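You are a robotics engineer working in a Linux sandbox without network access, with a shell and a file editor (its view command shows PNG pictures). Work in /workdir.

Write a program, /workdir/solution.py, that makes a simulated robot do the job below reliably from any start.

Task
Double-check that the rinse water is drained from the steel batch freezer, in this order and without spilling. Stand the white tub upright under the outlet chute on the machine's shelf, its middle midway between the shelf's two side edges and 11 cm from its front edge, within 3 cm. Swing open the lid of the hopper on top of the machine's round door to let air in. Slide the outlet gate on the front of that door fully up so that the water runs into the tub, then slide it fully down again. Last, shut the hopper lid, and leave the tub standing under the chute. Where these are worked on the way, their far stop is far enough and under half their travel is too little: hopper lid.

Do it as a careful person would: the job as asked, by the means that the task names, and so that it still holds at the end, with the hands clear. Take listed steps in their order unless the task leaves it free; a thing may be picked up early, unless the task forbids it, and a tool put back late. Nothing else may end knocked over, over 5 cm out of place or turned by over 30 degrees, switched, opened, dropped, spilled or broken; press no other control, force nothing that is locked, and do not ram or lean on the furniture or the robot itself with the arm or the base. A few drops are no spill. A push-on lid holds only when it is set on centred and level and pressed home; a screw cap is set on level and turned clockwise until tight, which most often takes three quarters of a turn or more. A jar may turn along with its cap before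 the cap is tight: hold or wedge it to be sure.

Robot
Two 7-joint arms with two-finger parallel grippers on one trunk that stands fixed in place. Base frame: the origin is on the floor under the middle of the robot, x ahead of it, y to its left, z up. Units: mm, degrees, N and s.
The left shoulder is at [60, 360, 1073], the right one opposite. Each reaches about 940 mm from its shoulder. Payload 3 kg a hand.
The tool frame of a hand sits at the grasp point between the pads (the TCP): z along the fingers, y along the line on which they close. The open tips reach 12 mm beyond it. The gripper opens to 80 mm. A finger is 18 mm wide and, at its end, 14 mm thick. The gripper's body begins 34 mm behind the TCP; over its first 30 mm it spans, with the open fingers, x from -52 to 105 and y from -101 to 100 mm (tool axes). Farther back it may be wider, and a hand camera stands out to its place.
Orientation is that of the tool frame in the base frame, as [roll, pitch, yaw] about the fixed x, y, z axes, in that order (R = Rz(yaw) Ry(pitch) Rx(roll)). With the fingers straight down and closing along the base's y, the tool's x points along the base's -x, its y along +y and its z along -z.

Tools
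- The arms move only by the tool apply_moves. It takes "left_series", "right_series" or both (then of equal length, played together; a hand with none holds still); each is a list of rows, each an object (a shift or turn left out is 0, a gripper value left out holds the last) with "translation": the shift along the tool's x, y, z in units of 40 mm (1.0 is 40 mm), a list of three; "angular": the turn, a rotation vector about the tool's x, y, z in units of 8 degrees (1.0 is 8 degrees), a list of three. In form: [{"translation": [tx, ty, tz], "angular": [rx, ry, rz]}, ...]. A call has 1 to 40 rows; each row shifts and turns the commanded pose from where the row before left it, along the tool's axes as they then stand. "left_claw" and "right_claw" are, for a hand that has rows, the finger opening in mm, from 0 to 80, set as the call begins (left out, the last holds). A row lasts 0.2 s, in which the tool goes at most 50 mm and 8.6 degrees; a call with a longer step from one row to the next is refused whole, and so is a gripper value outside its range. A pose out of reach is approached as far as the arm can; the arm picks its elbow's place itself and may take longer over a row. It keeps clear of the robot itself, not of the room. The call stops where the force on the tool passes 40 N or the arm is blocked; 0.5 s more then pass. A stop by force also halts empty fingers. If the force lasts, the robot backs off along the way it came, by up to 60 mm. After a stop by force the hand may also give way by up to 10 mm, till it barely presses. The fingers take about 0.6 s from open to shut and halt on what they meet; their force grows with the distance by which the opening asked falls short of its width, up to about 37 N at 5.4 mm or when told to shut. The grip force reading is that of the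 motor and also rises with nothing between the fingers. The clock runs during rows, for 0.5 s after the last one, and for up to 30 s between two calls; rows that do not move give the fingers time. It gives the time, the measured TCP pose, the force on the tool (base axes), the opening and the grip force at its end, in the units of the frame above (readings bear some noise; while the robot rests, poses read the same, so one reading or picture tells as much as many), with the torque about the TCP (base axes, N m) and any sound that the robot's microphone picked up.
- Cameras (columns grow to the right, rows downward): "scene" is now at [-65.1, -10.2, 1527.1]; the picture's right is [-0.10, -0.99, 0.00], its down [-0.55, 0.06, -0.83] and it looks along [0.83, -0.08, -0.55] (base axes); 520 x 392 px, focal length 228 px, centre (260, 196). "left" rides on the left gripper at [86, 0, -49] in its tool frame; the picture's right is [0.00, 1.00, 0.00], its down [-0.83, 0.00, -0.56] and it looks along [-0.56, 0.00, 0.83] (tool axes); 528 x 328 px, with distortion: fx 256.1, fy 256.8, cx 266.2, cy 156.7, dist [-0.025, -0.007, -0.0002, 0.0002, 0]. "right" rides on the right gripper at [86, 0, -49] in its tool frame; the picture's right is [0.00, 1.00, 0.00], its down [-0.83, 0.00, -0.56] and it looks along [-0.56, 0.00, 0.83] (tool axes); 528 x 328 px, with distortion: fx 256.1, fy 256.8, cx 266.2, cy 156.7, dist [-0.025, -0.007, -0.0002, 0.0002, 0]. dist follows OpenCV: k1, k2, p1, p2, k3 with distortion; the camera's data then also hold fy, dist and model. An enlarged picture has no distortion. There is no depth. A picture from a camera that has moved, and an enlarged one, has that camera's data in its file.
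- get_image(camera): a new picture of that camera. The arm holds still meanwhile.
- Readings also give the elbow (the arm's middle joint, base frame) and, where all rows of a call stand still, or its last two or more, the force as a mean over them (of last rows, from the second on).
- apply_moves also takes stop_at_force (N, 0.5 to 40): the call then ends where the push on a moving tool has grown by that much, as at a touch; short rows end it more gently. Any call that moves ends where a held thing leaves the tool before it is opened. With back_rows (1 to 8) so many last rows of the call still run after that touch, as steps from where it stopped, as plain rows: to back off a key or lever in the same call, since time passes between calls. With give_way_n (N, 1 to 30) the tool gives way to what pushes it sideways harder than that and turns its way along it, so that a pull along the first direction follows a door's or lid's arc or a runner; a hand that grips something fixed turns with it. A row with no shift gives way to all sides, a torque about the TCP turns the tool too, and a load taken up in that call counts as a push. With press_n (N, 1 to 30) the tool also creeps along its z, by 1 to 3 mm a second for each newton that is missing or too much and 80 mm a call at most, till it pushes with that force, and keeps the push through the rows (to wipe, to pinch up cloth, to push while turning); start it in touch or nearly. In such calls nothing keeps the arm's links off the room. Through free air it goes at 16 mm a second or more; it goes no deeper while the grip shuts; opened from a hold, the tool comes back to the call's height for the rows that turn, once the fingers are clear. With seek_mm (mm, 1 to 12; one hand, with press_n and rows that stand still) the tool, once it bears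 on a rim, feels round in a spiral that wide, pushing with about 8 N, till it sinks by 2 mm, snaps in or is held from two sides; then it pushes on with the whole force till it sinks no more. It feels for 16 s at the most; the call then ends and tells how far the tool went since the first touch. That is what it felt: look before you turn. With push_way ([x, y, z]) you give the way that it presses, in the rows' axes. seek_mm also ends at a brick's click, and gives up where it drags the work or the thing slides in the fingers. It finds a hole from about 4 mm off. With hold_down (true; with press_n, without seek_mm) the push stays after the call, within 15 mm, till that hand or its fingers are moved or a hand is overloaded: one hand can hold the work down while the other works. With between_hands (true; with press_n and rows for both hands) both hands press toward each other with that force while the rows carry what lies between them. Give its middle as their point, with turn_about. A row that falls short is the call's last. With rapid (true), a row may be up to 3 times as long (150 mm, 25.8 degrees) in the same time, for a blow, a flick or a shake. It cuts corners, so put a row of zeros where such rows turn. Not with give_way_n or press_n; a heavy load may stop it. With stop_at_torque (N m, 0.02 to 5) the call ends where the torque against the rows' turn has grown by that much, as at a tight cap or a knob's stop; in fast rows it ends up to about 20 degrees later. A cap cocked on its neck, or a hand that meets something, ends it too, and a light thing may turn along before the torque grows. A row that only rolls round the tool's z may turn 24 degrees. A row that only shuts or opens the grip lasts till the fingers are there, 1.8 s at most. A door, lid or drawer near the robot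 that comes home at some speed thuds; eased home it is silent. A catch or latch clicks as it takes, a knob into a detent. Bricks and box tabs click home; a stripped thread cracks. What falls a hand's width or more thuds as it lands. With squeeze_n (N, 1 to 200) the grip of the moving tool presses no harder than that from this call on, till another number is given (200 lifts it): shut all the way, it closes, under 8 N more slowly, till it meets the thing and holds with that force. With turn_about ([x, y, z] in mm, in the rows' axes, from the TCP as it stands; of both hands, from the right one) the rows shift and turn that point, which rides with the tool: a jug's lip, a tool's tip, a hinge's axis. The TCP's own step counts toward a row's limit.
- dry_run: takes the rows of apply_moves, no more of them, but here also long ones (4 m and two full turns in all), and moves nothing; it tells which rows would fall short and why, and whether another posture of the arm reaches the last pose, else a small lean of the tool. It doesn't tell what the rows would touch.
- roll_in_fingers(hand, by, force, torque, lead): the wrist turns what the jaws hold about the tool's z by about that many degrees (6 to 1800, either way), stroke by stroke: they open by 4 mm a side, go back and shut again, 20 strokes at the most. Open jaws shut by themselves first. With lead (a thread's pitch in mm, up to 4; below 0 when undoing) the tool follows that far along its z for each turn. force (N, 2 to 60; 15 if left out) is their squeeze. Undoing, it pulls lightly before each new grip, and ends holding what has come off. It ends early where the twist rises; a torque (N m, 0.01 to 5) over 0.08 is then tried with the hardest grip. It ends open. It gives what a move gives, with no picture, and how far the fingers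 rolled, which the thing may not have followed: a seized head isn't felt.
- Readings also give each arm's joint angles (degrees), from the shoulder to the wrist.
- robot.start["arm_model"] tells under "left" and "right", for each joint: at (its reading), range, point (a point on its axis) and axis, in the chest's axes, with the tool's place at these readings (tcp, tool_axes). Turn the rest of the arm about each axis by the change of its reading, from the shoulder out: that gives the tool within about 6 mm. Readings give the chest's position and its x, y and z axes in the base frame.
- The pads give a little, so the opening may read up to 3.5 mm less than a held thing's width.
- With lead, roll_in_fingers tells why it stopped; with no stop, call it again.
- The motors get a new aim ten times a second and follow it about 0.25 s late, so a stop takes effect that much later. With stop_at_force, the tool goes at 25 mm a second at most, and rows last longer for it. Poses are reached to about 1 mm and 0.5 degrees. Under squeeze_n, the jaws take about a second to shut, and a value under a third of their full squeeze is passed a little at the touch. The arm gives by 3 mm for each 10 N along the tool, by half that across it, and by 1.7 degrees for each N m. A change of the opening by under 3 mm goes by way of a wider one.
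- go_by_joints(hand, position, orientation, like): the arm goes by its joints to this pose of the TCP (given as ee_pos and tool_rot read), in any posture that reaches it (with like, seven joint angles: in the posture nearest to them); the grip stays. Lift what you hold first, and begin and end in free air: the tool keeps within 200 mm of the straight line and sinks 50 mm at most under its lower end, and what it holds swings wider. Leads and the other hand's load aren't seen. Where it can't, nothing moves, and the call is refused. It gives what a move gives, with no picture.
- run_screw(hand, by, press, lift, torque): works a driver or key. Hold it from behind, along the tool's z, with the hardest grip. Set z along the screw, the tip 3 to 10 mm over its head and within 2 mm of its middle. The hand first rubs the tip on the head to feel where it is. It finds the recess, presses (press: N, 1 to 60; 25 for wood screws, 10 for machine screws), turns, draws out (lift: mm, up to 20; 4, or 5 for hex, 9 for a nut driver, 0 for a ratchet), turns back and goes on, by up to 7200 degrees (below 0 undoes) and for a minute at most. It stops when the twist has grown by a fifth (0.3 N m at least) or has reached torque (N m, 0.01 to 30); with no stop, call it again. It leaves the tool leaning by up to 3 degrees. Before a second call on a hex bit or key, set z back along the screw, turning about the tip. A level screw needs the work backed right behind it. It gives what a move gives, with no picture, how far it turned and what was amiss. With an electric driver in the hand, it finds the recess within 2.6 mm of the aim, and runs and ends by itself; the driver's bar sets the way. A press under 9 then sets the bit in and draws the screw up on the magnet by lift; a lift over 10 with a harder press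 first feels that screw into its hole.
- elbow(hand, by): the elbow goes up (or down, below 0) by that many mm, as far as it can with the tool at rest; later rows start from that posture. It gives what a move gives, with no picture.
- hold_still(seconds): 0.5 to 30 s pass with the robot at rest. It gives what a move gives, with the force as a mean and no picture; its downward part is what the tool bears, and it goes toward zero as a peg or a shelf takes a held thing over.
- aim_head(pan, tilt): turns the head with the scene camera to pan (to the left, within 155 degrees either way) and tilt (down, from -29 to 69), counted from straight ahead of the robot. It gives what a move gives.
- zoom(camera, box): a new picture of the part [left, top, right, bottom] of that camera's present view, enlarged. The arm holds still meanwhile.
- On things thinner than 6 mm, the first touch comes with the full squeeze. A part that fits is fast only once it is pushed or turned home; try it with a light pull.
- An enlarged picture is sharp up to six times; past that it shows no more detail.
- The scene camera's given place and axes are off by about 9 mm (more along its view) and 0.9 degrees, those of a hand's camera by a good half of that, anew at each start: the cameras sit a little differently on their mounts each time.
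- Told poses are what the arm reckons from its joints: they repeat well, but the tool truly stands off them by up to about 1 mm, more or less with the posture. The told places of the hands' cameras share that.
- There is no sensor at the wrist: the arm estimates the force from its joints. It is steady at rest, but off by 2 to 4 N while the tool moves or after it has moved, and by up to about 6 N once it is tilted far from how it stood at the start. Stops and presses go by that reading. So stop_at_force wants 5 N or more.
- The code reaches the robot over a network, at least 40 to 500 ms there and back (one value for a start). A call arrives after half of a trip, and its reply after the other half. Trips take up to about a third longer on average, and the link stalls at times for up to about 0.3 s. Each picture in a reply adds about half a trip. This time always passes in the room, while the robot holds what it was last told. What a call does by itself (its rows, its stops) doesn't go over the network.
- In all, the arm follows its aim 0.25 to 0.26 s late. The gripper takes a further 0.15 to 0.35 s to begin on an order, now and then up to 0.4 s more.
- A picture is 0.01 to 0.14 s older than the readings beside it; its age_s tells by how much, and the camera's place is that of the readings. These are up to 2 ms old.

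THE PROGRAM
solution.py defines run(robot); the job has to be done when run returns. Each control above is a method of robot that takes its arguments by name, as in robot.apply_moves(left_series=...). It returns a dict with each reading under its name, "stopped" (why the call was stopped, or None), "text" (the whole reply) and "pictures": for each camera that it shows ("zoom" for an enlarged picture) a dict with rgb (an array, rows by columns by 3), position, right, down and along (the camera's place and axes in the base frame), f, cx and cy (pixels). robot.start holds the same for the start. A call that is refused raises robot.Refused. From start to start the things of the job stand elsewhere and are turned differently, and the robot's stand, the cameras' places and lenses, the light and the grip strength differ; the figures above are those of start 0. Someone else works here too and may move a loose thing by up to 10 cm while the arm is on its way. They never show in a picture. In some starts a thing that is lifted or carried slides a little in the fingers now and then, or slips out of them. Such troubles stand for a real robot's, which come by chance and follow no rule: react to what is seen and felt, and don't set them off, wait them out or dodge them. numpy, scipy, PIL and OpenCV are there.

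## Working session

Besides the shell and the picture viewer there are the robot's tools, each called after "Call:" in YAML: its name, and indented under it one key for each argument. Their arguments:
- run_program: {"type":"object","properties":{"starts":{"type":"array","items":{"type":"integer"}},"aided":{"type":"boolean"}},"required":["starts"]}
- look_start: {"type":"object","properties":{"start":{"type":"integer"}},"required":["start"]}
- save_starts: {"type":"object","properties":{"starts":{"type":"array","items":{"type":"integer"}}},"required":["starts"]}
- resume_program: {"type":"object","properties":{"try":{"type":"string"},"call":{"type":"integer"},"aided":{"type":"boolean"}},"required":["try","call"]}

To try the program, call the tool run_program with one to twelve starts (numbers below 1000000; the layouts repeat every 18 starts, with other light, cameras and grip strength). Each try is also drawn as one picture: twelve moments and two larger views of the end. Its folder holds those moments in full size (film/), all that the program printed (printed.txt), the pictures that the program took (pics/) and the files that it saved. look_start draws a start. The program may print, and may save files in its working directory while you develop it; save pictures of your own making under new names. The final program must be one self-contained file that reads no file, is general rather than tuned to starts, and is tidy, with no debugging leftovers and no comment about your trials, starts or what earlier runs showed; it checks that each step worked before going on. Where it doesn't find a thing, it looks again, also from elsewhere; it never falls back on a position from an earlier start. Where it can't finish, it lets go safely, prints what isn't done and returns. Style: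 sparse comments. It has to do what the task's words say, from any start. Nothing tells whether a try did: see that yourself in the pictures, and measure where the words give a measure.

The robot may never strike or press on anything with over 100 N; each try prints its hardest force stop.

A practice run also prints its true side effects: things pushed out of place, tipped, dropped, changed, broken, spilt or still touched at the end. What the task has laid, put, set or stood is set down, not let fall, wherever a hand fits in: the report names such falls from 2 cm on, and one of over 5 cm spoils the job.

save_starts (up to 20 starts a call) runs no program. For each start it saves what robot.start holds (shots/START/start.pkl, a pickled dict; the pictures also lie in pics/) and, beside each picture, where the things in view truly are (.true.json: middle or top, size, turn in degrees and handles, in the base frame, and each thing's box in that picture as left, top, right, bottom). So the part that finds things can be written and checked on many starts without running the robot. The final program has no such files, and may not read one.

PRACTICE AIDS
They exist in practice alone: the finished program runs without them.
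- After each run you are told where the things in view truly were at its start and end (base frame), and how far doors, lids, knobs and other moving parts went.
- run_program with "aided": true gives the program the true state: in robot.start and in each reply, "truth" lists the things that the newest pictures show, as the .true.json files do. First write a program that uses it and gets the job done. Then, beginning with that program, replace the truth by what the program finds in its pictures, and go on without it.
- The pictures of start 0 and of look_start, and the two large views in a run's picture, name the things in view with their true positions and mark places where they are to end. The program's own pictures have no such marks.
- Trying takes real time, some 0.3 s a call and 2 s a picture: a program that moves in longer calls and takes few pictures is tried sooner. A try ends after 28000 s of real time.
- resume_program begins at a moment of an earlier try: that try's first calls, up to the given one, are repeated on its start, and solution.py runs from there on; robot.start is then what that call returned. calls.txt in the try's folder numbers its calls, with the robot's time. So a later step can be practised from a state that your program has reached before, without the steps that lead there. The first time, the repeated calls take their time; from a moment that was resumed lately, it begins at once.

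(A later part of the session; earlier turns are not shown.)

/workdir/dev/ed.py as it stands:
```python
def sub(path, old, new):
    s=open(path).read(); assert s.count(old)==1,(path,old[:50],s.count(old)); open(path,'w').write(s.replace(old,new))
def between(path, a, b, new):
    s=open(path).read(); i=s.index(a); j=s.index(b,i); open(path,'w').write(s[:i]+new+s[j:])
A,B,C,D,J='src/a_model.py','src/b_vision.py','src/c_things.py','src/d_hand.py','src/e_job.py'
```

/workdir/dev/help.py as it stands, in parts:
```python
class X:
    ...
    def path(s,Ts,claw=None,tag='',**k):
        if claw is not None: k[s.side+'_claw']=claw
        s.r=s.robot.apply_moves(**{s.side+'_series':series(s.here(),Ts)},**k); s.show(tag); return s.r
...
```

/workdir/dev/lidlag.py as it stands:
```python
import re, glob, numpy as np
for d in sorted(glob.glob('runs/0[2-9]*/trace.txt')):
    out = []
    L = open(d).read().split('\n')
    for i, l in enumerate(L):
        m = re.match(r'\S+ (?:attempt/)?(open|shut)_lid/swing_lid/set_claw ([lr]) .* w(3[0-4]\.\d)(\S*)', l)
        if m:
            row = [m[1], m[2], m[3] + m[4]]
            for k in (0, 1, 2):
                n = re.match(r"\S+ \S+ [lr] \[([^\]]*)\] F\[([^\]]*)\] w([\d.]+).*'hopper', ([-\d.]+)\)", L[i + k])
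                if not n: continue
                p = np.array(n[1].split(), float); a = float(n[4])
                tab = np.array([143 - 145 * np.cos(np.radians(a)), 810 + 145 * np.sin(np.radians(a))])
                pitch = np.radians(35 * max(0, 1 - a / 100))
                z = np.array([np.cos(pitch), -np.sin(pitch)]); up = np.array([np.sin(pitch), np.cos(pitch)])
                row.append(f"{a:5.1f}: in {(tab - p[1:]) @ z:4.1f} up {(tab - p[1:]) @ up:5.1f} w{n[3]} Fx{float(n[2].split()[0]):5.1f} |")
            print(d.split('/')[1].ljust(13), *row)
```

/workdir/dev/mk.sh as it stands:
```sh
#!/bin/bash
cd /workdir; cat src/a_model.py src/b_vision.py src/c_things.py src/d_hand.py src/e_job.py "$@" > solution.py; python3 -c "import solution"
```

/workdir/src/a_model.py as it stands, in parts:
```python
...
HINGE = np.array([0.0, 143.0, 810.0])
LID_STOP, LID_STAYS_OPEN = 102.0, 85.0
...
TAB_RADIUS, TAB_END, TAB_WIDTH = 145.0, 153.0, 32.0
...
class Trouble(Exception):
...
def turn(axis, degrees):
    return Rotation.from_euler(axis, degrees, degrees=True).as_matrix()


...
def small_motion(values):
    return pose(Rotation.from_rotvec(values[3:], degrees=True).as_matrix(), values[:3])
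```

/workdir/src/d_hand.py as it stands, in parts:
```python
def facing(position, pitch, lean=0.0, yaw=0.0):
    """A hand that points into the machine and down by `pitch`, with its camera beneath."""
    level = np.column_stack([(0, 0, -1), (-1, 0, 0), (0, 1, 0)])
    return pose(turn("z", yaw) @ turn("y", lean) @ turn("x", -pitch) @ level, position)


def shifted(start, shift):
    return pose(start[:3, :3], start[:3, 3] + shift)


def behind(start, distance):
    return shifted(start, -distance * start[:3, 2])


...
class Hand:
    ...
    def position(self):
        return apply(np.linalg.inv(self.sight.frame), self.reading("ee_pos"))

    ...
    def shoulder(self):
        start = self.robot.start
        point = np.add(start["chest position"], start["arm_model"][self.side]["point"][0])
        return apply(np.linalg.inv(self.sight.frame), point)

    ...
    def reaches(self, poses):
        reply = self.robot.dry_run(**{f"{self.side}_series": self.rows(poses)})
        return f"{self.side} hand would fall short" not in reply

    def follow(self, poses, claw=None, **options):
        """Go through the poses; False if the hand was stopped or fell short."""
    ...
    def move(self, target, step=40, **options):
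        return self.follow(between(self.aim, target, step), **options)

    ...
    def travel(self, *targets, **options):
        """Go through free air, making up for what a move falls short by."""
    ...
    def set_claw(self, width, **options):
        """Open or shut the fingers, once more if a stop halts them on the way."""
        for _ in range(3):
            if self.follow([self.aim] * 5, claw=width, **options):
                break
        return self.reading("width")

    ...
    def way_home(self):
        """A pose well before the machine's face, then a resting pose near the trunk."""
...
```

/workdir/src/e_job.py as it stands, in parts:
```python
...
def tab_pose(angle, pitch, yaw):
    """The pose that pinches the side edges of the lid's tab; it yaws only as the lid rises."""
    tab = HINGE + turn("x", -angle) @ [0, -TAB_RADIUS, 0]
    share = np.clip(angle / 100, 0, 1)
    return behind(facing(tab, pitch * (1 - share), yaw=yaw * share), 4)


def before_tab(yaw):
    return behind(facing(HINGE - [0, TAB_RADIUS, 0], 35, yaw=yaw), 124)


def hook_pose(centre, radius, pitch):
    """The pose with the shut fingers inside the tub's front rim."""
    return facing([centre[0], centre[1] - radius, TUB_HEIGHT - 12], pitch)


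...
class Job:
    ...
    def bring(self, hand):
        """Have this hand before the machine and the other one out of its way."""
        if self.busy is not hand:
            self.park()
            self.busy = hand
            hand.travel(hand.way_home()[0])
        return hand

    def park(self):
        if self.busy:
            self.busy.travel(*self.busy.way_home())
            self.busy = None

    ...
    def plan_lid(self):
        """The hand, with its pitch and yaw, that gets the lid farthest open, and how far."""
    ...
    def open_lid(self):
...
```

View /workdir/runs/034_start118/film.png

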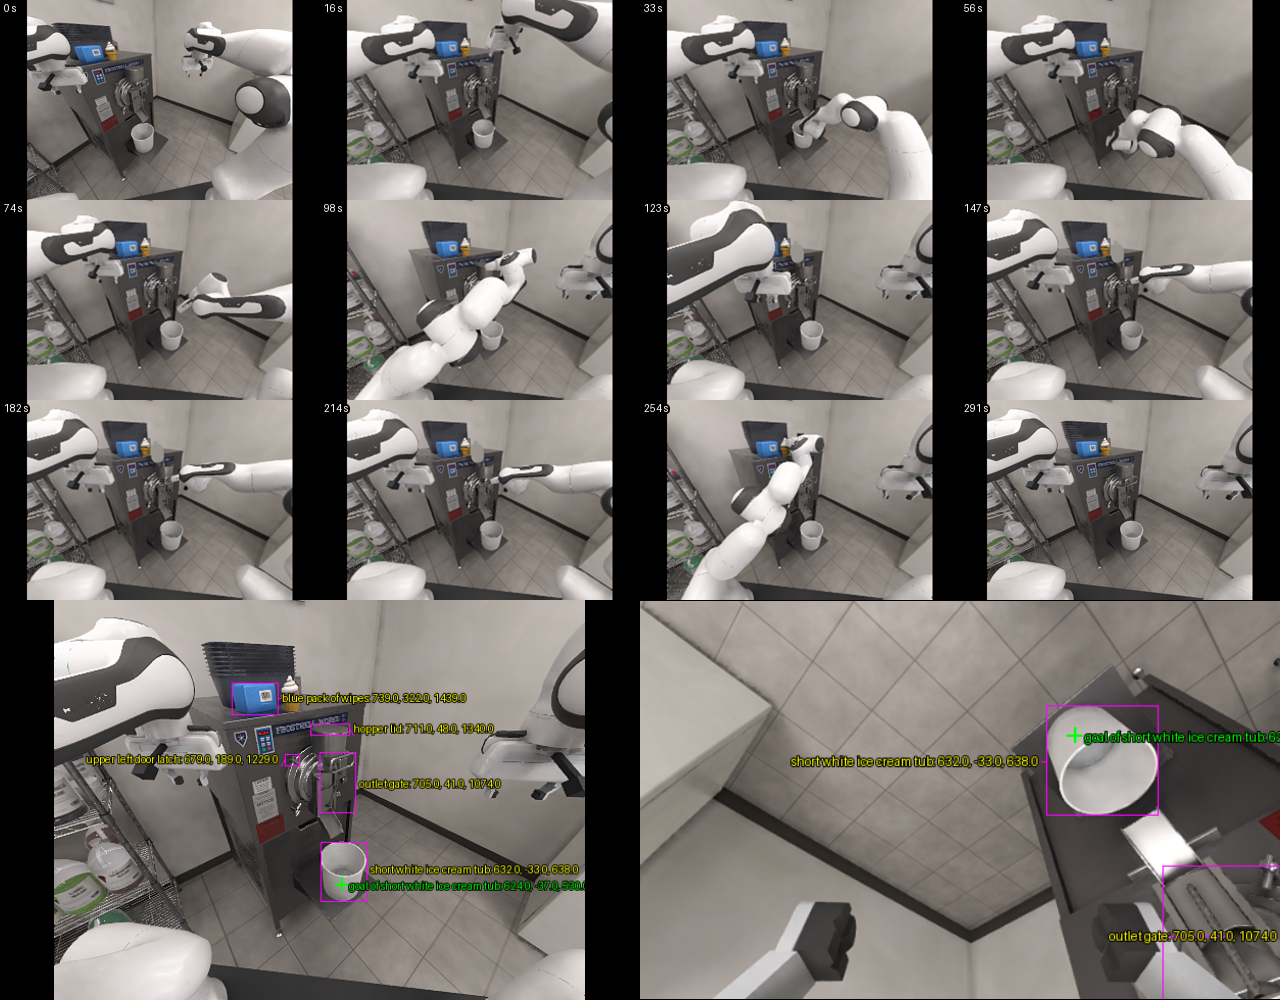

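```bash
cd /workdir && python3 - <<'EOF'
import sys; sys.path.insert(0,'dev')
from ed import *
between(J, 'def tab_pose(angle, pitch, yaw):', 'def before_tab(', '''def tab_pose(angle, pitch, twist):
    """The pose that pinches the lid's tab; twisted about its length, the pads still lie flat."""
    outward = turn("x", -angle) @ [0, -1, 0]
    share = np.clip(angle / 100, 0, 1)
    on_tab = small_motion(np.r_[HINGE + TAB_RADIUS * outward, twist * share * outward])
    return behind(on_tab @ facing([0, 0, 0], pitch * (1 - share)), 4)


''')
between(J, 'def before_tab(', 'def hook_pose(', '''def before_tab(yaw):
    return behind(facing(HINGE - [0, TAB_RADIUS, 0], 35, yaw=yaw), 124)


''')
between(J, '    def plan_lid(self):', '    def open_lid(self):', '''    def plan_lid(self):
        """The hand, its way in and its grip that get the lid farthest open, and how far."""
        other = next(hand for hand in self.hands if hand is not self.hand)
        choices = [(self.hand, 0, 35, 0), (self.hand, 10, 35, 10),
                   (other, 12, 20, 0), (other, 12, 20, 6), (other, 12, 20, 12)]
        for angle in np.arange(LID_STOP + 2, LID_STAYS_OPEN, -4):
            for hand, yaw, pitch, twist in choices:
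                if hand is other:
                    self.park()
                side = np.sign(hand.shoulder[0])
                outside, grip = before_tab(side * yaw), (pitch, side * twist)
                arc = [tab_pose(part, *grip) for part in np.linspace(0, angle, 9)]
                if hand.reaches([hand.way_home()[0], outside] + arc):
                    return hand, outside, grip, angle - 1
        raise Trouble("the lid is out of reach")

    def swing_lid(self, start, end):
        """One attempt to swing the lid by its tab, easing it into its end."""
        hand, outside, grip, _ = self.lid_plan
        pinch = tab_pose(start, *grip)
        self.bring(hand).travel(outside, behind(pinch, 60), claw=48)
        if (hand.move(pinch, 5, stop_at_force=8)
                and abs(hand.set_claw(0, squeeze_n=10) - TAB_WIDTH) < 6):
            centring = [hand.position[0] - pinch[0, 3], 0, 0]
            arc = end + (start - end) * np.linspace(1, 0, 81)[1:] ** 2
            hand.follow([shifted(tab_pose(angle, *grip), centring) for angle in arc])
        hand.set_claw(48)
        hand.travel(behind(hand.aim, 60), step=15)
        hand.travel(outside)

''')
EOF
dev/mk.sh dev/wrap.py && python3 - <<'EOF'
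import numpy as np, solution as s
np.set_printoptions(precision=2, suppress=True)
print(s.tab_pose(90, 20, -12) - s.behind(s.facing(s.HINGE + [0,0,145], 2, yaw=-10.8), 4))
print(s.tab_pose(0, 35, 0) - s.behind(s.facing(s.HINGE - [0,145,0], 35), 4))
EOF
```

```text
[[-0.  0.  0.  0.]
 [ 0.  0.  0. -0.]
 [ 0.  0.  0.  0.]
 [ 0.  0.  0.  0.]]
[[0. 0. 0. 0.]
 [0. 0. 0. 0.]
 [0. 0. 0. 0.]
 [0. 0. 0. 0.]]
```

Call:
run_program:
  starts: [118,136,154,111,114]
  aided: true

```text
start 118: the program ran to its end; ended at 268 s after 136 calls; force stops 0; side effects: none; picture: runs/035_start118/film.png
truly, at the start (base frame, mm): short white ice cream tub middle [648.0, 48.0, 638.0], turned -163.0 degrees; batch freezer shelf top [660.0, -2.0, 530.0], turned -45.0 degrees; hopper lid middle [712.0, 50.0, 1340.0], turned to -0.0 degrees (shut 0.0, open 102.0); outlet gate middle [705.0, 43.0, 1074.0], slid to -0.0 (shut 0.0, open 62.0); upper left door latch middle [679.0, 189.0, 1229.0], turned to -0.0 degrees (shut 0.0, open 110.0); blue pack of wipes middle [739.0, 322.0, 1439.0], turned -35.0 degrees; model ice cream cone middle [764.0, 194.0, 1450.0], turned -45.0 degrees; lower left door latch middle [679.0, 189.0, 985.0], turned to -0.0 degrees (shut 0.0, open 110.0)
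truly, at the end (base frame, mm): short white ice cream tub middle [631.0, -31.0, 638.0], turned -155.0 degrees; batch freezer shelf top [660.0, -2.0, 530.0], turned -45.0 degrees; hopper lid middle [712.0, 49.0, 1340.0], turned to -0.0 degrees (shut 0.0, open 102.0); outlet gate middle [705.0, 42.0, 1074.0], slid to -0.0 (shut 0.0, open 62.0); upper left door latch middle [679.0, 189.0, 1229.0], turned to -0.0 degrees (shut 0.0, open 110.0); blue pack of wipes middle [739.0, 322.0, 1439.0], turned -35.0 degrees
truly, parts that move: hopper lid turns from 0 (shut) to 102 (open) degrees: -0 at the start, -0 to 102 on the way, -0 at the end; outlet gate slides from 0 (shut) to 62 (open) mm: -0 at the start, -0 to 62 on the way, -0 at the end; upper left door latch turns from 0 (shut) to 110 (open) degrees: -0 at the start, -0 to -0 on the way, -0 at the end; lower left door latch turns from 0 (shut) to 110 (open) degrees: -0 at the start, -0 to -0 on the way, -0 at the end; barrel door turns from 0 (shut) to 100 (open) degrees: 0 at the start, 0 to 0.6 on the way, 0.3 at the end; cold key slides from 0 (shut) to 2 (open) mm: -0 at the start, -0 to -0 on the way, -0 at the end; faster key slides from 0 (shut) to 2 (open) mm: -0 at the start, -0 to -0 on the way, -0 at the end; green start key slides from 0 (shut) to 2 (open) mm: -0 at the start, -0 to -0 on the way, -0 at the end
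STOP 64.1 attempt/place_tub/carry_tub r [-106.6  -49.4  215.3] F[-0.8  2.2  0.8] w3.0/35.0 q[ 54  45  -8 115  46  -1 -42] stopped in row 3 (right hand): the force on the tool changed by as much as was aske
Done: the water is drained into the tub; gate and lid are shut.
err [ 1.2 -0.3 -0.4] 0.06 1.0

start 136: the program ran to its end; ended at 257 s after 137 calls; force stops 0; side effects: none; picture: runs/035_start136/film.png
truly, at the start (base frame, mm): short white ice cream tub middle [648.0, 48.0, 638.0], turned -163.0 degrees; batch freezer shelf top [660.0, -2.0, 530.0], turned -45.0 degrees; hopper lid middle [712.0, 50.0, 1340.0], turned to -0.0 degrees (shut 0.0, open 102.0); outlet gate middle [705.0, 43.0, 1074.0], slid to -0.0 (shut 0.0, open 62.0); upper left door latch middle [679.0, 189.0, 1229.0], turned to -0.0 degrees (shut 0.0, open 110.0); blue pack of wipes middle [739.0, 322.0, 1439.0], turned -35.0 degrees; model ice cream cone middle [764.0, 194.0, 1450.0], turned -45.0 degrees; lower left door latch middle [679.0, 189.0, 985.0], turned to -0.0 degrees (shut 0.0, open 110.0)
truly, at the end (base frame, mm): short white ice cream tub middle [630.0, -33.0, 638.0], turned -155.0 degrees; batch freezer shelf top [660.0, -2.0, 530.0], turned -45.0 degrees; hopper lid middle [712.0, 50.0, 1340.0], turned to -0.0 degrees (shut 0.0, open 102.0); outlet gate middle [705.0, 43.0, 1074.0], slid to -0.0 (shut 0.0, open 62.0); upper left door latch middle [679.0, 189.0, 1229.0], turned to -0.0 degrees (shut 0.0, open 110.0); blue pack of wipes middle [739.0, 322.0, 1439.0], turned -35.0 degrees
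truly, parts that move: hopper lid turns from 0 (shut) to 102 (open) degrees: -0 at the start, -0 to 102 on the way, -0 at the end; outlet gate slides from 0 (shut) to 62 (open) mm: -0 at the start, -0 to 62 on the way, -0 at the end; upper left door latch turns from 0 (shut) to 110 (open) degrees: -0 at the start, -0 to -0 on the way, -0 at the end; lower left door latch turns from 0 (shut) to 110 (open) degrees: -0 at the start, -0 to -0 on the way, -0 at the end; barrel door turns from 0 (shut) to 100 (open) degrees: 0 at the start, 0 to 0.4 on the way, 0.2 at the end; cold key slides from 0 (shut) to 2 (open) mm: -0 at the start, -0 to -0 on the way, -0 at the end; faster key slides from 0 (shut) to 2 (open) mm: -0 at the start, -0 to -0 on the way, -0 at the end; green start key slides from 0 (shut) to 2 (open) mm: -0 at the start, -0 to -0 on the way, -0 at the end
Done: the water is drained into the tub; gate and lid are shut.
err [ 0.5 -0.3  0.7] -0.05 1.0

start 154: the program ran to its end; ended at 268 s after 136 calls; force stops 0; side effects: none; picture: runs/035_start154/film.png
truly, at the start (base frame, mm): short white ice cream tub middle [648.0, 48.0, 638.0], turned -163.0 degrees; batch freezer shelf top [660.0, -2.0, 530.0], turned -45.0 degrees; hopper lid middle [712.0, 50.0, 1340.0], turned to -0.0 degrees (shut 0.0, open 102.0); outlet gate middle [705.0, 43.0, 1074.0], slid to -0.0 (shut 0.0, open 62.0); upper left door latch middle [679.0, 189.0, 1229.0], turned to -0.0 degrees (shut 0.0, open 110.0); blue pack of wipes middle [739.0, 322.0, 1439.0], turned -35.0 degrees; model ice cream cone middle [764.0, 194.0, 1450.0], turned -45.0 degrees; lower left door latch middle [679.0, 189.0, 985.0], turned to -0.0 degrees (shut 0.0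, open 110.0)
truly, at the end (base frame, mm): short white ice cream tub middle [625.0, -39.0, 638.0], turned -162.0 degrees; batch freezer shelf top [660.0, -2.0, 530.0], turned -45.0 degrees; hopper lid middle [712.0, 50.0, 1340.0], turned to -0.0 degrees (shut 0.0, open 102.0); outlet gate middle [705.0, 43.0, 1074.0], slid to -0.0 (shut 0.0, open 62.0); upper left door latch middle [679.0, 189.0, 1229.0], turned to -0.0 degrees (shut 0.0, open 110.0); blue pack of wipes middle [739.0, 322.0, 1439.0], turned -35.0 degrees
truly, parts that move: hopper lid turns from 0 (shut) to 102 (open) degrees: -0 at the start, -0 to 102 on the way, -0 at the end; outlet gate slides from 0 (shut) to 62 (open) mm: -0 at the start, -0 to 62 on the way, -0 at the end; upper left door latch turns from 0 (shut) to 110 (open) degrees: -0 at the start, -0 to -0 on the way, -0 at the end; lower left door latch turns from 0 (shut) to 110 (open) degrees: -0 at the start, -0 to -0 on the way, -0 at the end; barrel door turns from 0 (shut) to 100 (open) degrees: 0 at the start, 0 to 0.4 on the way, 0 at the end; cold key slides from 0 (shut) to 2 (open) mm: -0 at the start, -0 to -0 on the way, -0 at the end; faster key slides from 0 (shut) to 2 (open) mm: -0 at the start, -0 to -0 on the way, -0 at the end; green start key slides from 0 (shut) to 2 (open) mm: -0 at the start, -0 to -0 on the way, -0 at the end
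Done: the water is drained into the tub; gate and lid are shut.
err [-0.2 -1.5  0.6] 0.06 1.1

start 111: the program ran to its end; ended at 264 s after 124 calls; force stops 0; side effects: none; picture: runs/035_start111/film.png
truly, at the start (base frame, mm): short white ice cream tub middle [682.0, -30.0, 638.0], turned -20.0 degrees; batch freezer shelf top [695.0, -108.0, 530.0], turned -45.0 degrees; hopper lid middle [748.0, -56.0, 1340.0], turned to -0.0 degrees (shut 0.0, open 102.0); outlet gate middle [741.0, -63.0, 1074.0], slid to -0.0 (shut 0.0, open 62.0); blue pack of wipes middle [783.0, 207.0, 1439.0], turned -35.0 degrees; upper left door latch middle [714.0, 83.0, 1229.0], turned to -0.0 degrees (shut 0.0, open 110.0)
truly, at the end (base frame, mm): short white ice cream tub middle [668.0, -135.0, 638.0], turned -15.0 degrees; batch freezer shelf top [695.0, -108.0, 530.0], turned -45.0 degrees; hopper lid middle [748.0, -56.0, 1340.0], turned to -0.0 degrees (shut 0.0, open 102.0); outlet gate middle [741.0, -63.0, 1074.0], slid to -0.0 (shut 0.0, open 62.0); blue pack of wipes middle [783.0, 207.0, 1439.0], turned -35.0 degrees; upper left door latch middle [714.0, 83.0, 1229.0], turned to -0.0 degrees (shut 0.0, open 110.0)
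truly, parts that move: hopper lid turns from 0 (shut) to 102 (open) degrees: -0 at the start, -0 to 102 on the way, -0 at the end; outlet gate slides from 0 (shut) to 62 (open) mm: -0 at the start, -0 to 62 on the way, -0 at the end; upper left door latch turns from 0 (shut) to 110 (open) degrees: -0 at the start, -0 to -0 on the way, -0 at the end; barrel door turns from 0 (shut) to 100 (open) degrees: 0 at the start, 0 to 0.2 on the way, -0 at the end; cold key slides from 0 (shut) to 2 (open) mm: -0 at the start, -0 to -0 on the way, -0 at the end; faster key slides from 0 (shut) to 2 (open) mm: -0 at the start, -0 to -0 on the way, -0 at the end; green start key slides from 0 (shut) to 2 (open) mm: -0 at the start, -0 to -0 on the way, -0 at the end; temperature key slides from 0 (shut) to 2 (open) mm: -0 at the start, -0 to -0 on the way, -0 at the end
Done: the water is drained into the tub; gate and lid are shut.
err [-0.4  1.6 -1. ] -0.06 1.1

start 114: the program ran to its end; ended at 216 s after 122 calls; force stops 0; side effects: none; picture: runs/035_start114/film.png
truly, at the start (base frame, mm): short white ice cream tub middle [600.0, 25.0, 638.0], turned 96.0 degrees; batch freezer shelf top [624.0, -37.0, 530.0], turned -45.0 degrees; hopper lid middle [677.0, 15.0, 1340.0], turned to -0.0 degrees (shut 0.0, open 102.0); outlet gate middle [670.0, 8.0, 1074.0], slid to -0.0 (shut 0.0, open 62.0); blue pack of wipes middle [691.0, 333.0, 1439.0], turned -35.0 degrees; upper left door latch middle [643.0, 154.0, 1229.0], turned to -0.0 degrees (shut 0.0, open 110.0); model ice cream cone middle [716.0, 206.0, 1450.0], turned -45.0 degrees; upper right door latch middle [815.0, -19.0, 1229.0], turned to 0.0 degrees (shut 0.0, open 110.0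); lower left door latch middle [643.0, 154.0, 985.0], turned to -0.0 degrees (shut 0.0, open 110.0)
truly, at the end (base frame, mm): short white ice cream tub middle [591.0, -71.0, 638.0], turned 98.0 degrees; batch freezer shelf top [624.0, -37.0, 530.0], turned -45.0 degrees; hopper lid middle [676.0, 13.0, 1340.0], turned to -0.0 degrees (shut 0.0, open 102.0); outlet gate middle [669.0, 6.0, 1074.0], slid to -0.0 (shut 0.0, open 62.0); blue pack of wipes middle [691.0, 333.0, 1439.0], turned -35.0 degrees; upper left door latch middle [643.0, 154.0, 1229.0], turned to -0.0 degrees (shut 0.0, open 110.0); model ice cream cone middle [716.0, 206.0, 1450.0], turned -45.0 degrees; lower left door latch middle [643.0, 154.0, 985.0], turned to -0.0 degrees (shut 0.0, open 110.0)
truly, parts that move: hopper lid turns from 0 (shut) to 102 (open) degrees: -0 at the start, -0 to 102 on the way, -0 at the end; outlet gate slides from 0 (shut) to 62 (open) mm: -0 at the start, -0 to 62 on the way, -0 at the end; upper left door latch turns from 0 (shut) to 110 (open) degrees: -0 at the start, -0 to -0 on the way, -0 at the end; upper right door latch turns from 0 (shut) to 110 (open) degrees: 0 at the start, 0 to 0 on the way, 0 at the end; lower left door latch turns from 0 (shut) to 110 (open) degrees: -0 at the start, -0 to -0 on the way, -0 at the end; barrel door turns from 0 (shut) to 100 (open) degrees: 0 at the start, 0 to 0.8 on the way, 0.6 at the end; cold key slides from 0 (shut) to 2 (open) mm: -0 at the start, -0 to -0 on the way, -0 at the end; faster key slides from 0 (shut) to 2 (open) mm: -0 at the start, -0 to -0 on the way, -0 at the end
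Done: the water is drained into the tub; gate and lid are shut.
err [1.7 0.2 0.4] 0.16 1.1
```

```bash
cd /workdir && python3 dev/lidlag.py | grep ^035; for s in 118 136 154 111; do echo == $s; grep "dry" runs/035_start$s/trace.txt | tail -n +5 | cut -c1-150;  grep -c thud runs/035_start$s/trace.txt; done; grep "carry_tub\|pull_tub" runs/035_start118/trace.txt | sed -e 's/q\[[^]]*\]//' -e "s/\[('hop.*\] \[(arr/[(arr/" -e 's/attempt.place_tub.//' | cut -c1-330; grep "swing_lid l" runs/035_start154/trace.txt | sed -e 's/\[(array.*//' -e "s/, ('outlet.*//" | cut -c1-170
```

```text
035_start111  open r 32.0/10.4  -0.0: in  2.9 up   0.8 w32.0 Fx  1.8 |  77.0: in  3.5 up   0.8 w32.0 Fx  2.4 | 102.0: in  3.2 up   0.2 w32.0 Fx -3.3 |
035_start111  shut r 32.0/8.3 102.0: in  4.5 up   1.4 w32.0 Fx  1.6 |  24.9: in  2.9 up   2.2 w32.0 Fx  4.0 |  -0.0: in  3.4 up   1.5 w32.0 Fx  4.7 |
035_start114  open r 32.0/8.7  -0.0: in  3.2 up  -0.9 w32.0 Fx -3.0 |  77.0: in  3.2 up  -0.5 w32.0 Fx -3.5 | 102.0: in  4.0 up  -0.1 w31.9 Fx -4.6 |
035_start114  shut r 32.0/9.1 101.9: in  3.5 up   0.2 w32.0 Fx -5.3 |  24.9: in  3.6 up   0.2 w32.0 Fx  0.3 |   0.2: in  3.4 up   0.9 w32.0 Fx  3.1 |
035_start118  open l 31.8/10.5   0.2: in  4.0 up   1.3 w31.8 Fx -7.2 |  76.9: in  3.3 up  -0.0 w31.8 Fx -3.4 | 102.0: in  3.2 up   0.2 w31.8 Fx-10.7 |
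035_start118  shut l 31.8/10.1 101.8: in  2.5 up   0.4 w31.8 Fx-10.4 |  23.9: in  2.4 up  -1.3 w31.8 Fx  1.6 |  -0.0: in  3.2 up  -0.8 w31.8 Fx  4.4 |
035_start136  open l 31.8/7.2   0.0: in  5.4 up   0.8 w31.8 Fx -1.4 |  76.0: in  2.5 up  -1.7 w32.1 Fx  1.1 | 101.3: in  1.2 up  -0.0 w32.1 Fx  2.8 |
035_start136  shut l 31.8/7.7 102.0: in  4.6 up  -0.5 w31.8 Fx  2.8 |  24.7: in  4.0 up   0.5 w32.1 Fx  4.2 |  -0.0: in  3.9 up   1.2 w31.8 Fx -1.3 |
035_start154  open l 31.8/7.0  -0.0: in  5.3 up   1.1 w31.8 Fx  3.2 |  75.1: in  2.9 up  -2.5 w32.0 Fx  7.2 | 100.8: in  1.3 up   0.5 w32.0 Fx  9.6 |
035_start154  shut l 31.8/7.2 102.0: in  5.8 up   0.9 w31.8 Fx  3.4 |  24.8: in  4.0 up   1.1 w32.0 Fx  4.8 |  -0.0: in  4.5 up   1.7 w32.0 Fx  6.2 |
== 118
   dry right hand would fall short: row 11 (row 11: the arm is stretched; short by 22.0 mm and 2.0 degrees; no clear posture reaches the last pose fro
   dry right hand would fall short: row 11 (row 11: the arm is stretched; short by 19.0 mm and 2.0 degrees; no clear posture reaches the last pose fro
   dry every row is in reach
0
== 136
   dry right hand would fall short: row 11 (row 11: the arm is stretched; short by 22.0 mm and 2.0 degrees; no clear posture reaches the last pose fro
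   dry right hand would fall short: row 11 (row 11: the arm is stretched; short by 19.0 mm and 2.0 degrees; no clear posture reaches the last pose fro
   dry every row is in reach
1
== 154
   dry right hand would fall short: row 11 (row 11: the arm is stretched; short by 19.0 mm and 2.0 degrees; no clear posture reaches the last pose fro
   dry right hand would fall short: row 11 (row 11: the arm is stretched; short by 17.0 mm and 2.0 degrees; no clear posture reaches the last pose fro
   dry every row is in reach
1
== 111
   dry every row is in reach
0
33.7 pull_tub/reach_in r [-43.5 -72.6 243.6] F[-1.1  3.7  0.2] w0.0/27.0    [(array([-43.8,  27. , 108. ]), 0)]
34.9 pull_tub/reach_in/look hold_still 
   pic6 pull_tub/reach_in/look right [(array([-43.8,  27. , 108. ]), 0)]
37.7 pull_tub/reach_in r [-43.1 -53.2 202.6] F[-0.3  2.8  0.7] w0.0/27.2    [(array([-43.8,  27. , 108. ]), 0)]
44.2 pull_tub r [ -43.1 -136.8  206.3] F[-0.6  4.1  0.5] w0.0/26.7    [(array([-43.8, -46.5, 108. ]), 0)]
45.5 pull_tub r [ -43.8 -128.7  207.1] F[-0.7  0.4 -1. ] w0.0/27.3    [(array([-43.8, -46.5, 108. ]), 0)]
47.4 pull_tub/lift_out r [ -42.9 -140.7  257.7] F[ 0.1  3.  -0.2] w0.0/26.9    [(array([-43.8, -46.5, 108. ]), 0)]
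52.0 carry_tub/reach_in r [-154.6  -62.7  244.7] F[ 1.4  1.4 -0.2] w79.5/0.2    [(array([-43.8, -46.5, 108. ]), 0)]
53.2 carry_tub/reach_in/look hold_still 
   pic8 carry_tub/reach_in/look right [(array([-43.8, -46.5, 108. ]), 0)]
56.1 carry_tub/reach_in r [-151.1  -46.3  203.3] F[0.1 4.3 0.5] w79.5/0.0    [(array([-43.8, -46.5, 108. ]), 0)]
58.6 carry_tub/set_claw r [-151.5  -46.2  203.1] F[-0.6  2.5  0. ] w3.7/35.4    [(array([-46. , -38.7, 110. ]), 2)]
59.9 carry_tub r [-152.   -45.7  215.3] F[ 0.6  2.3 -1.1] w3.7/35.1    [(array([-46.7, -38. , 122. ]), 2)]
62.8 carry_tub r [-106.6  -49.5  215.4] F[-0.8  2.8 -1.8] w3.0/35.6    [(array([ -1.4, -40.8, 109. ]), 1)]
64.1 carry_tub r [-106.6  -49.4  215.3] F[-0.8  2.2  0.8] w3.0/35.0  stopped in row 3 (right hand): the force on the tool changed by as much as was asked; the commanded pose now lies on the row's line, as far along as the tool got  [(array([ -0.7, -40.1, 109. ]), 1)]
66.9 carry_tub/set_claw r [-106.4  -49.5  215.5] F[-0.1  1.8 -0.1] w79.9/0.0    [(array([  0. , -40.8, 108. ]), 0)]
68.6 carry_tub/lift_out r [-109.5  -65.7  256.3] F[-0.4  2.3 -0.4] w79.9/0.0    [(array([  0. , -40.8, 108. ]), 0)]
90.4 attempt/open_lid/swing_lid l [ -21.2 -103.8  881.3] F[0.1 0.4 1.5] w48.0/0.2 q[ 24  30  57  51 -85 110  80]   [('hopper', -0.0)
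91.8 attempt/open_lid/swing_lid l [ -0.6 -63.8 831.5] F[ 0.  -0.1  0.6] w48.0/0.1 q[ 29  35  47  55 -97 113  89]   [('hopper', -0.0)
95.0 attempt/open_lid/swing_lid l [ -0.1  -7.5 812.1] F[ 1.5 -0.6  1.7] w48.0/0.1 q[ 20  32  47  62 -93 106  91]   [('hopper', -0.0)
106.8 attempt/open_lid/swing_lid l [ -0.1 103.2 953. ] F[ 7.2 -2.4  5.2] w32.0/7.5 q[  28   43   34   28 -110   92   68]   [('hopper', 75.1)
115.5 attempt/open_lid/swing_lid l [ -0.1 168.9 951.9] F[9.6 0.4 6.2] w32.0/7.2 q[  25   43   23   30 -104   82   71]   [('hopper', 100.8)
120.2 attempt/open_lid/swing_lid l [ -0.6 110.3 951.3] F[-2.3  0.3  1.2] w48.0/0.1 q[  28   35   23   42 -103   88   76]   [('hopper', 100.9)
122.2 attempt/open_lid/swing_lid l [ -22.2 -103.1  881.3] F[1.3 1.  1.8] w48.0/0.0 q[ 34  25  36  52 -73 104  79]   [('hopper', 100.9)
217.9 attempt/shut_lid/swing_lid l [ -22.7 -102.9  881.7] F[-0.1  0.2  0.9] w48.0/0.0 q[ 29  27  45  52 -77 106  80]   [('hopper', 102.0)
220.0 attempt/shut_lid/swing_lid l [ -1.3 107.3 952.4] F[-1.6  0.8 -0.6] w48.0/0.1 q[  27   36   26   42 -105   90   75]   [('hopper', 102.0)
223.1 attempt/shut_lid/swing_lid l [ -1.3 167.5 951.8] F[ 1.6 -1.   1.6] w48.0/0.1 q[  25   42   24   31 -105   83   71]   [('hopper', 102.0)
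234.8 attempt/shut_lid/swing_lid l [  0.4   7.3 871.6] F[4.8 3.  0. ] w32.0/7.0 q[ 32  31  29  52 -91 102  84]   [('hopper', 24.8)
243.5 attempt/shut_lid/swing_lid l [ -0.2  -6.6 811.2] F[6.2 3.4 1.9] w32.0/7.5 q[ 29  28  30  63 -84 101  92]   [('hopper', -0.0)
248.2 attempt/shut_lid/swing_lid l [ -1.1 -63.3 830.3] F[ 0.8  0.6 -0.7] w48.0/0.1 q[ 36  31  30  56 -86 107  89]   [('hopper', -0.0)
249.8 attempt/shut_lid/swing_lid l [ -21.6 -102.7  881.4] F[ 1.4  0.1 -0.5] w48.0/0.0 q[ 33  26  37  52 -73 104  79]   [('hopper', -0.0)
```

View /workdir/runs/035_start154/film.png

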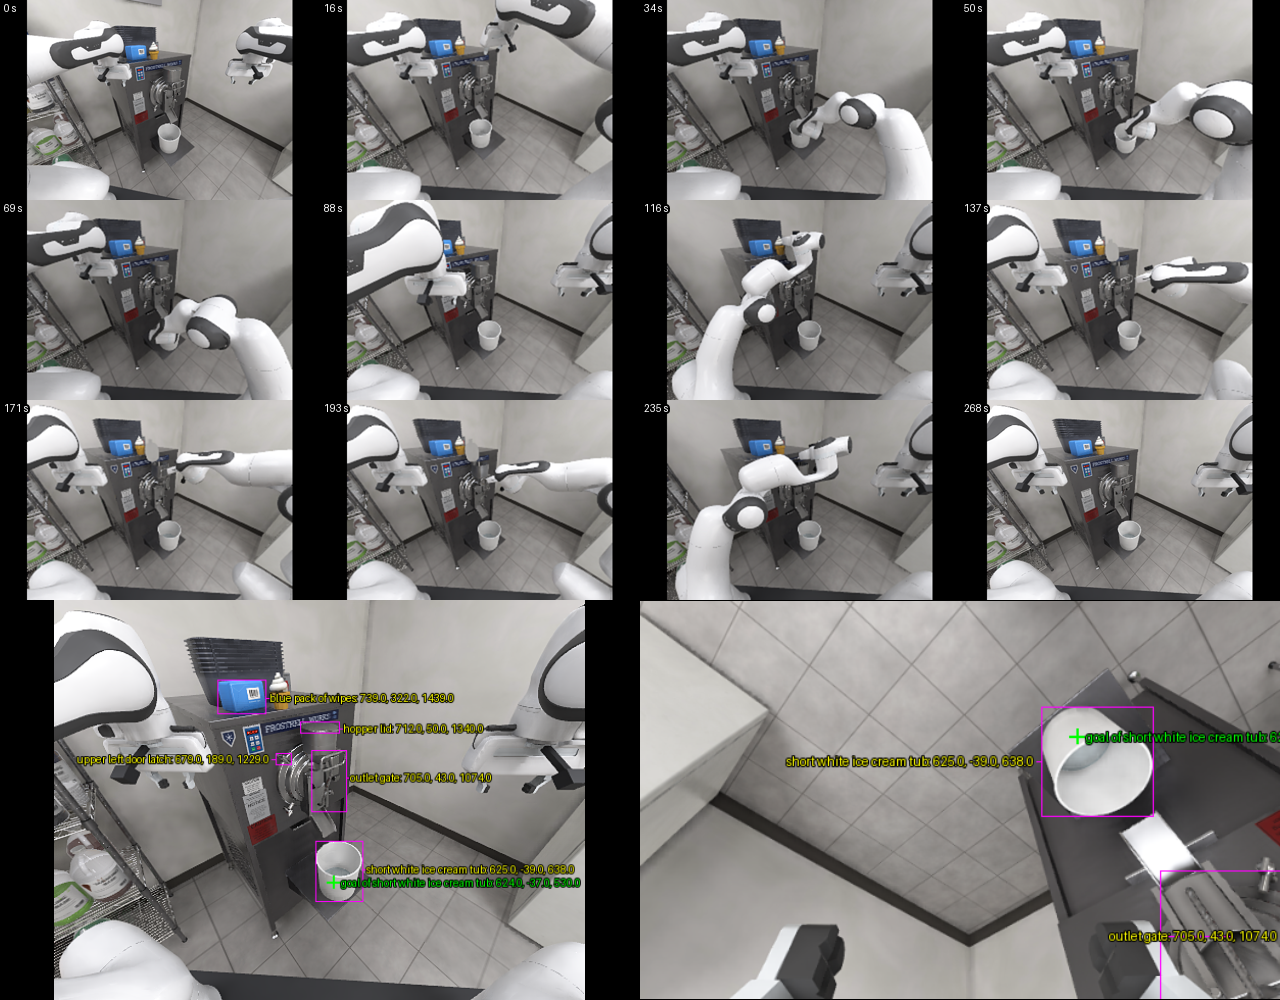

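```bash
cd /workdir && dev/mk.sh && wc -l solution.py && python3 -m pyflakes solution.py; awk 'length > 104' solution.py | wc -l; sed -n '/^def tab_pose/,/^class Job/p;/def work_gate/,$p' solution.py
```

```text
776 solution.py
1
def tab_pose(angle, pitch, twist):
    """The pose that pinches the lid's tab; twisted about its length, the pads still lie flat."""
    outward = turn("x", -angle) @ [0, -1, 0]
    share = np.clip(angle / 100, 0, 1)
    on_tab = small_motion(np.r_[HINGE + TAB_RADIUS * outward, twist * share * outward])
    return behind(on_tab @ facing([0, 0, 0], pitch * (1 - share)), 4)


def before_tab(yaw):
    return behind(facing(HINGE - [0, TAB_RADIUS, 0], 35, yaw=yaw), 124)


def hook_pose(centre, radius, pitch):
    """The pose with the shut fingers inside the tub's front rim."""
    return facing([centre[0], centre[1] - radius, TUB_HEIGHT - 12], pitch)


def rim_pose(centre):
    """The pose that pinches the tub's left rim."""
    return facing([centre[0] - TUB_TOP, centre[1], TUB_HEIGHT - 12], 69, lean=-5)


class Job:
    def work_gate(self, height):
        """One attempt at raising the gate, draining and lowering it; True if it is felt shut."""
        hand = self.hand
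        side = 1 if hand.side == "right" else -1
        bar = facing(LOOP_MIDDLE + [side * LOOP_HALF[0], 0, height], 25)
        hand.travel(BEFORE_GATE, behind(bar, 60), claw=30)
        hand.move(bar, 5, stop_at_force=8)
        rest, shut = hand.reading("force")[2], False
        hand.set_claw(0, squeeze_n=6)
        if abs(hand.set_claw(0, squeeze_n=200) - BAR) < 4:
            bottom = hand.position[2] - height
            wanted = not self.drained and (self.tub_offset() or 0) < TUB_TOLERANCE + 10
            if wanted and self.slide_gate(1, bottom + GATE_TRAVEL, rest):
                self.wait_for_water()
                self.drained = True
            shut = hand.reading("width") > BAR / 2 and self.slide_gate(-1, bottom, rest)
        hand.set_claw(30)
        # The inner finger has to be midway up the loop to come out freely.
        hand.shift([0, 0, max(hand.position[2], LOOP_MIDDLE[2]) - hand.aim[2, 3]], 4)
        hand.travel(behind(hand.aim, 60), step=15)
        return shut

    def drain(self):
        height = self.gate_height()
        lowest = height if height < GATE_DOUBT else 0.0
        for _ in range(4):
            if height < GATE_DOUBT and not self.drained:
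                self.check_tub()
            felt_shut = self.work_gate(max(0, height - lowest))
            height = self.gate_height()
            if self.drained and felt_shut and height < lowest + 0.6:
                return
        if height >= GATE_DOUBT:
            raise Trouble("the gate is not shut")
        if not self.drained:
            raise Trouble("the gate would not go fully up")

    def finish(self):
        self.park()
        self.check_tub()
        self.park()


def run(robot):
    job = Job(robot)
    steps = [("find the machine", job.find_machine),
             ("measure its place", job.measure_machine),
             ("stand the tub under the chute", job.place_tub),
             ("open the hopper lid", job.open_lid),
             ("slide the gate up, drain the water, slide the gate down", job.drain),
             ("shut the hopper lid", job.shut_lid),
             ("leave the tub under the chute, with the hands clear", job.finish)]
    for number, (_, step) in enumerate(steps):
        failure = job.attempt(step) and job.attempt(step)
        if failure:
            print(failure, "Not done:", "; ".join(name for name, _ in steps[number:]))
            return
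    print("Done: the water is drained into the tub; gate and lid are shut.")
python3.13: No module named pyflakes
```

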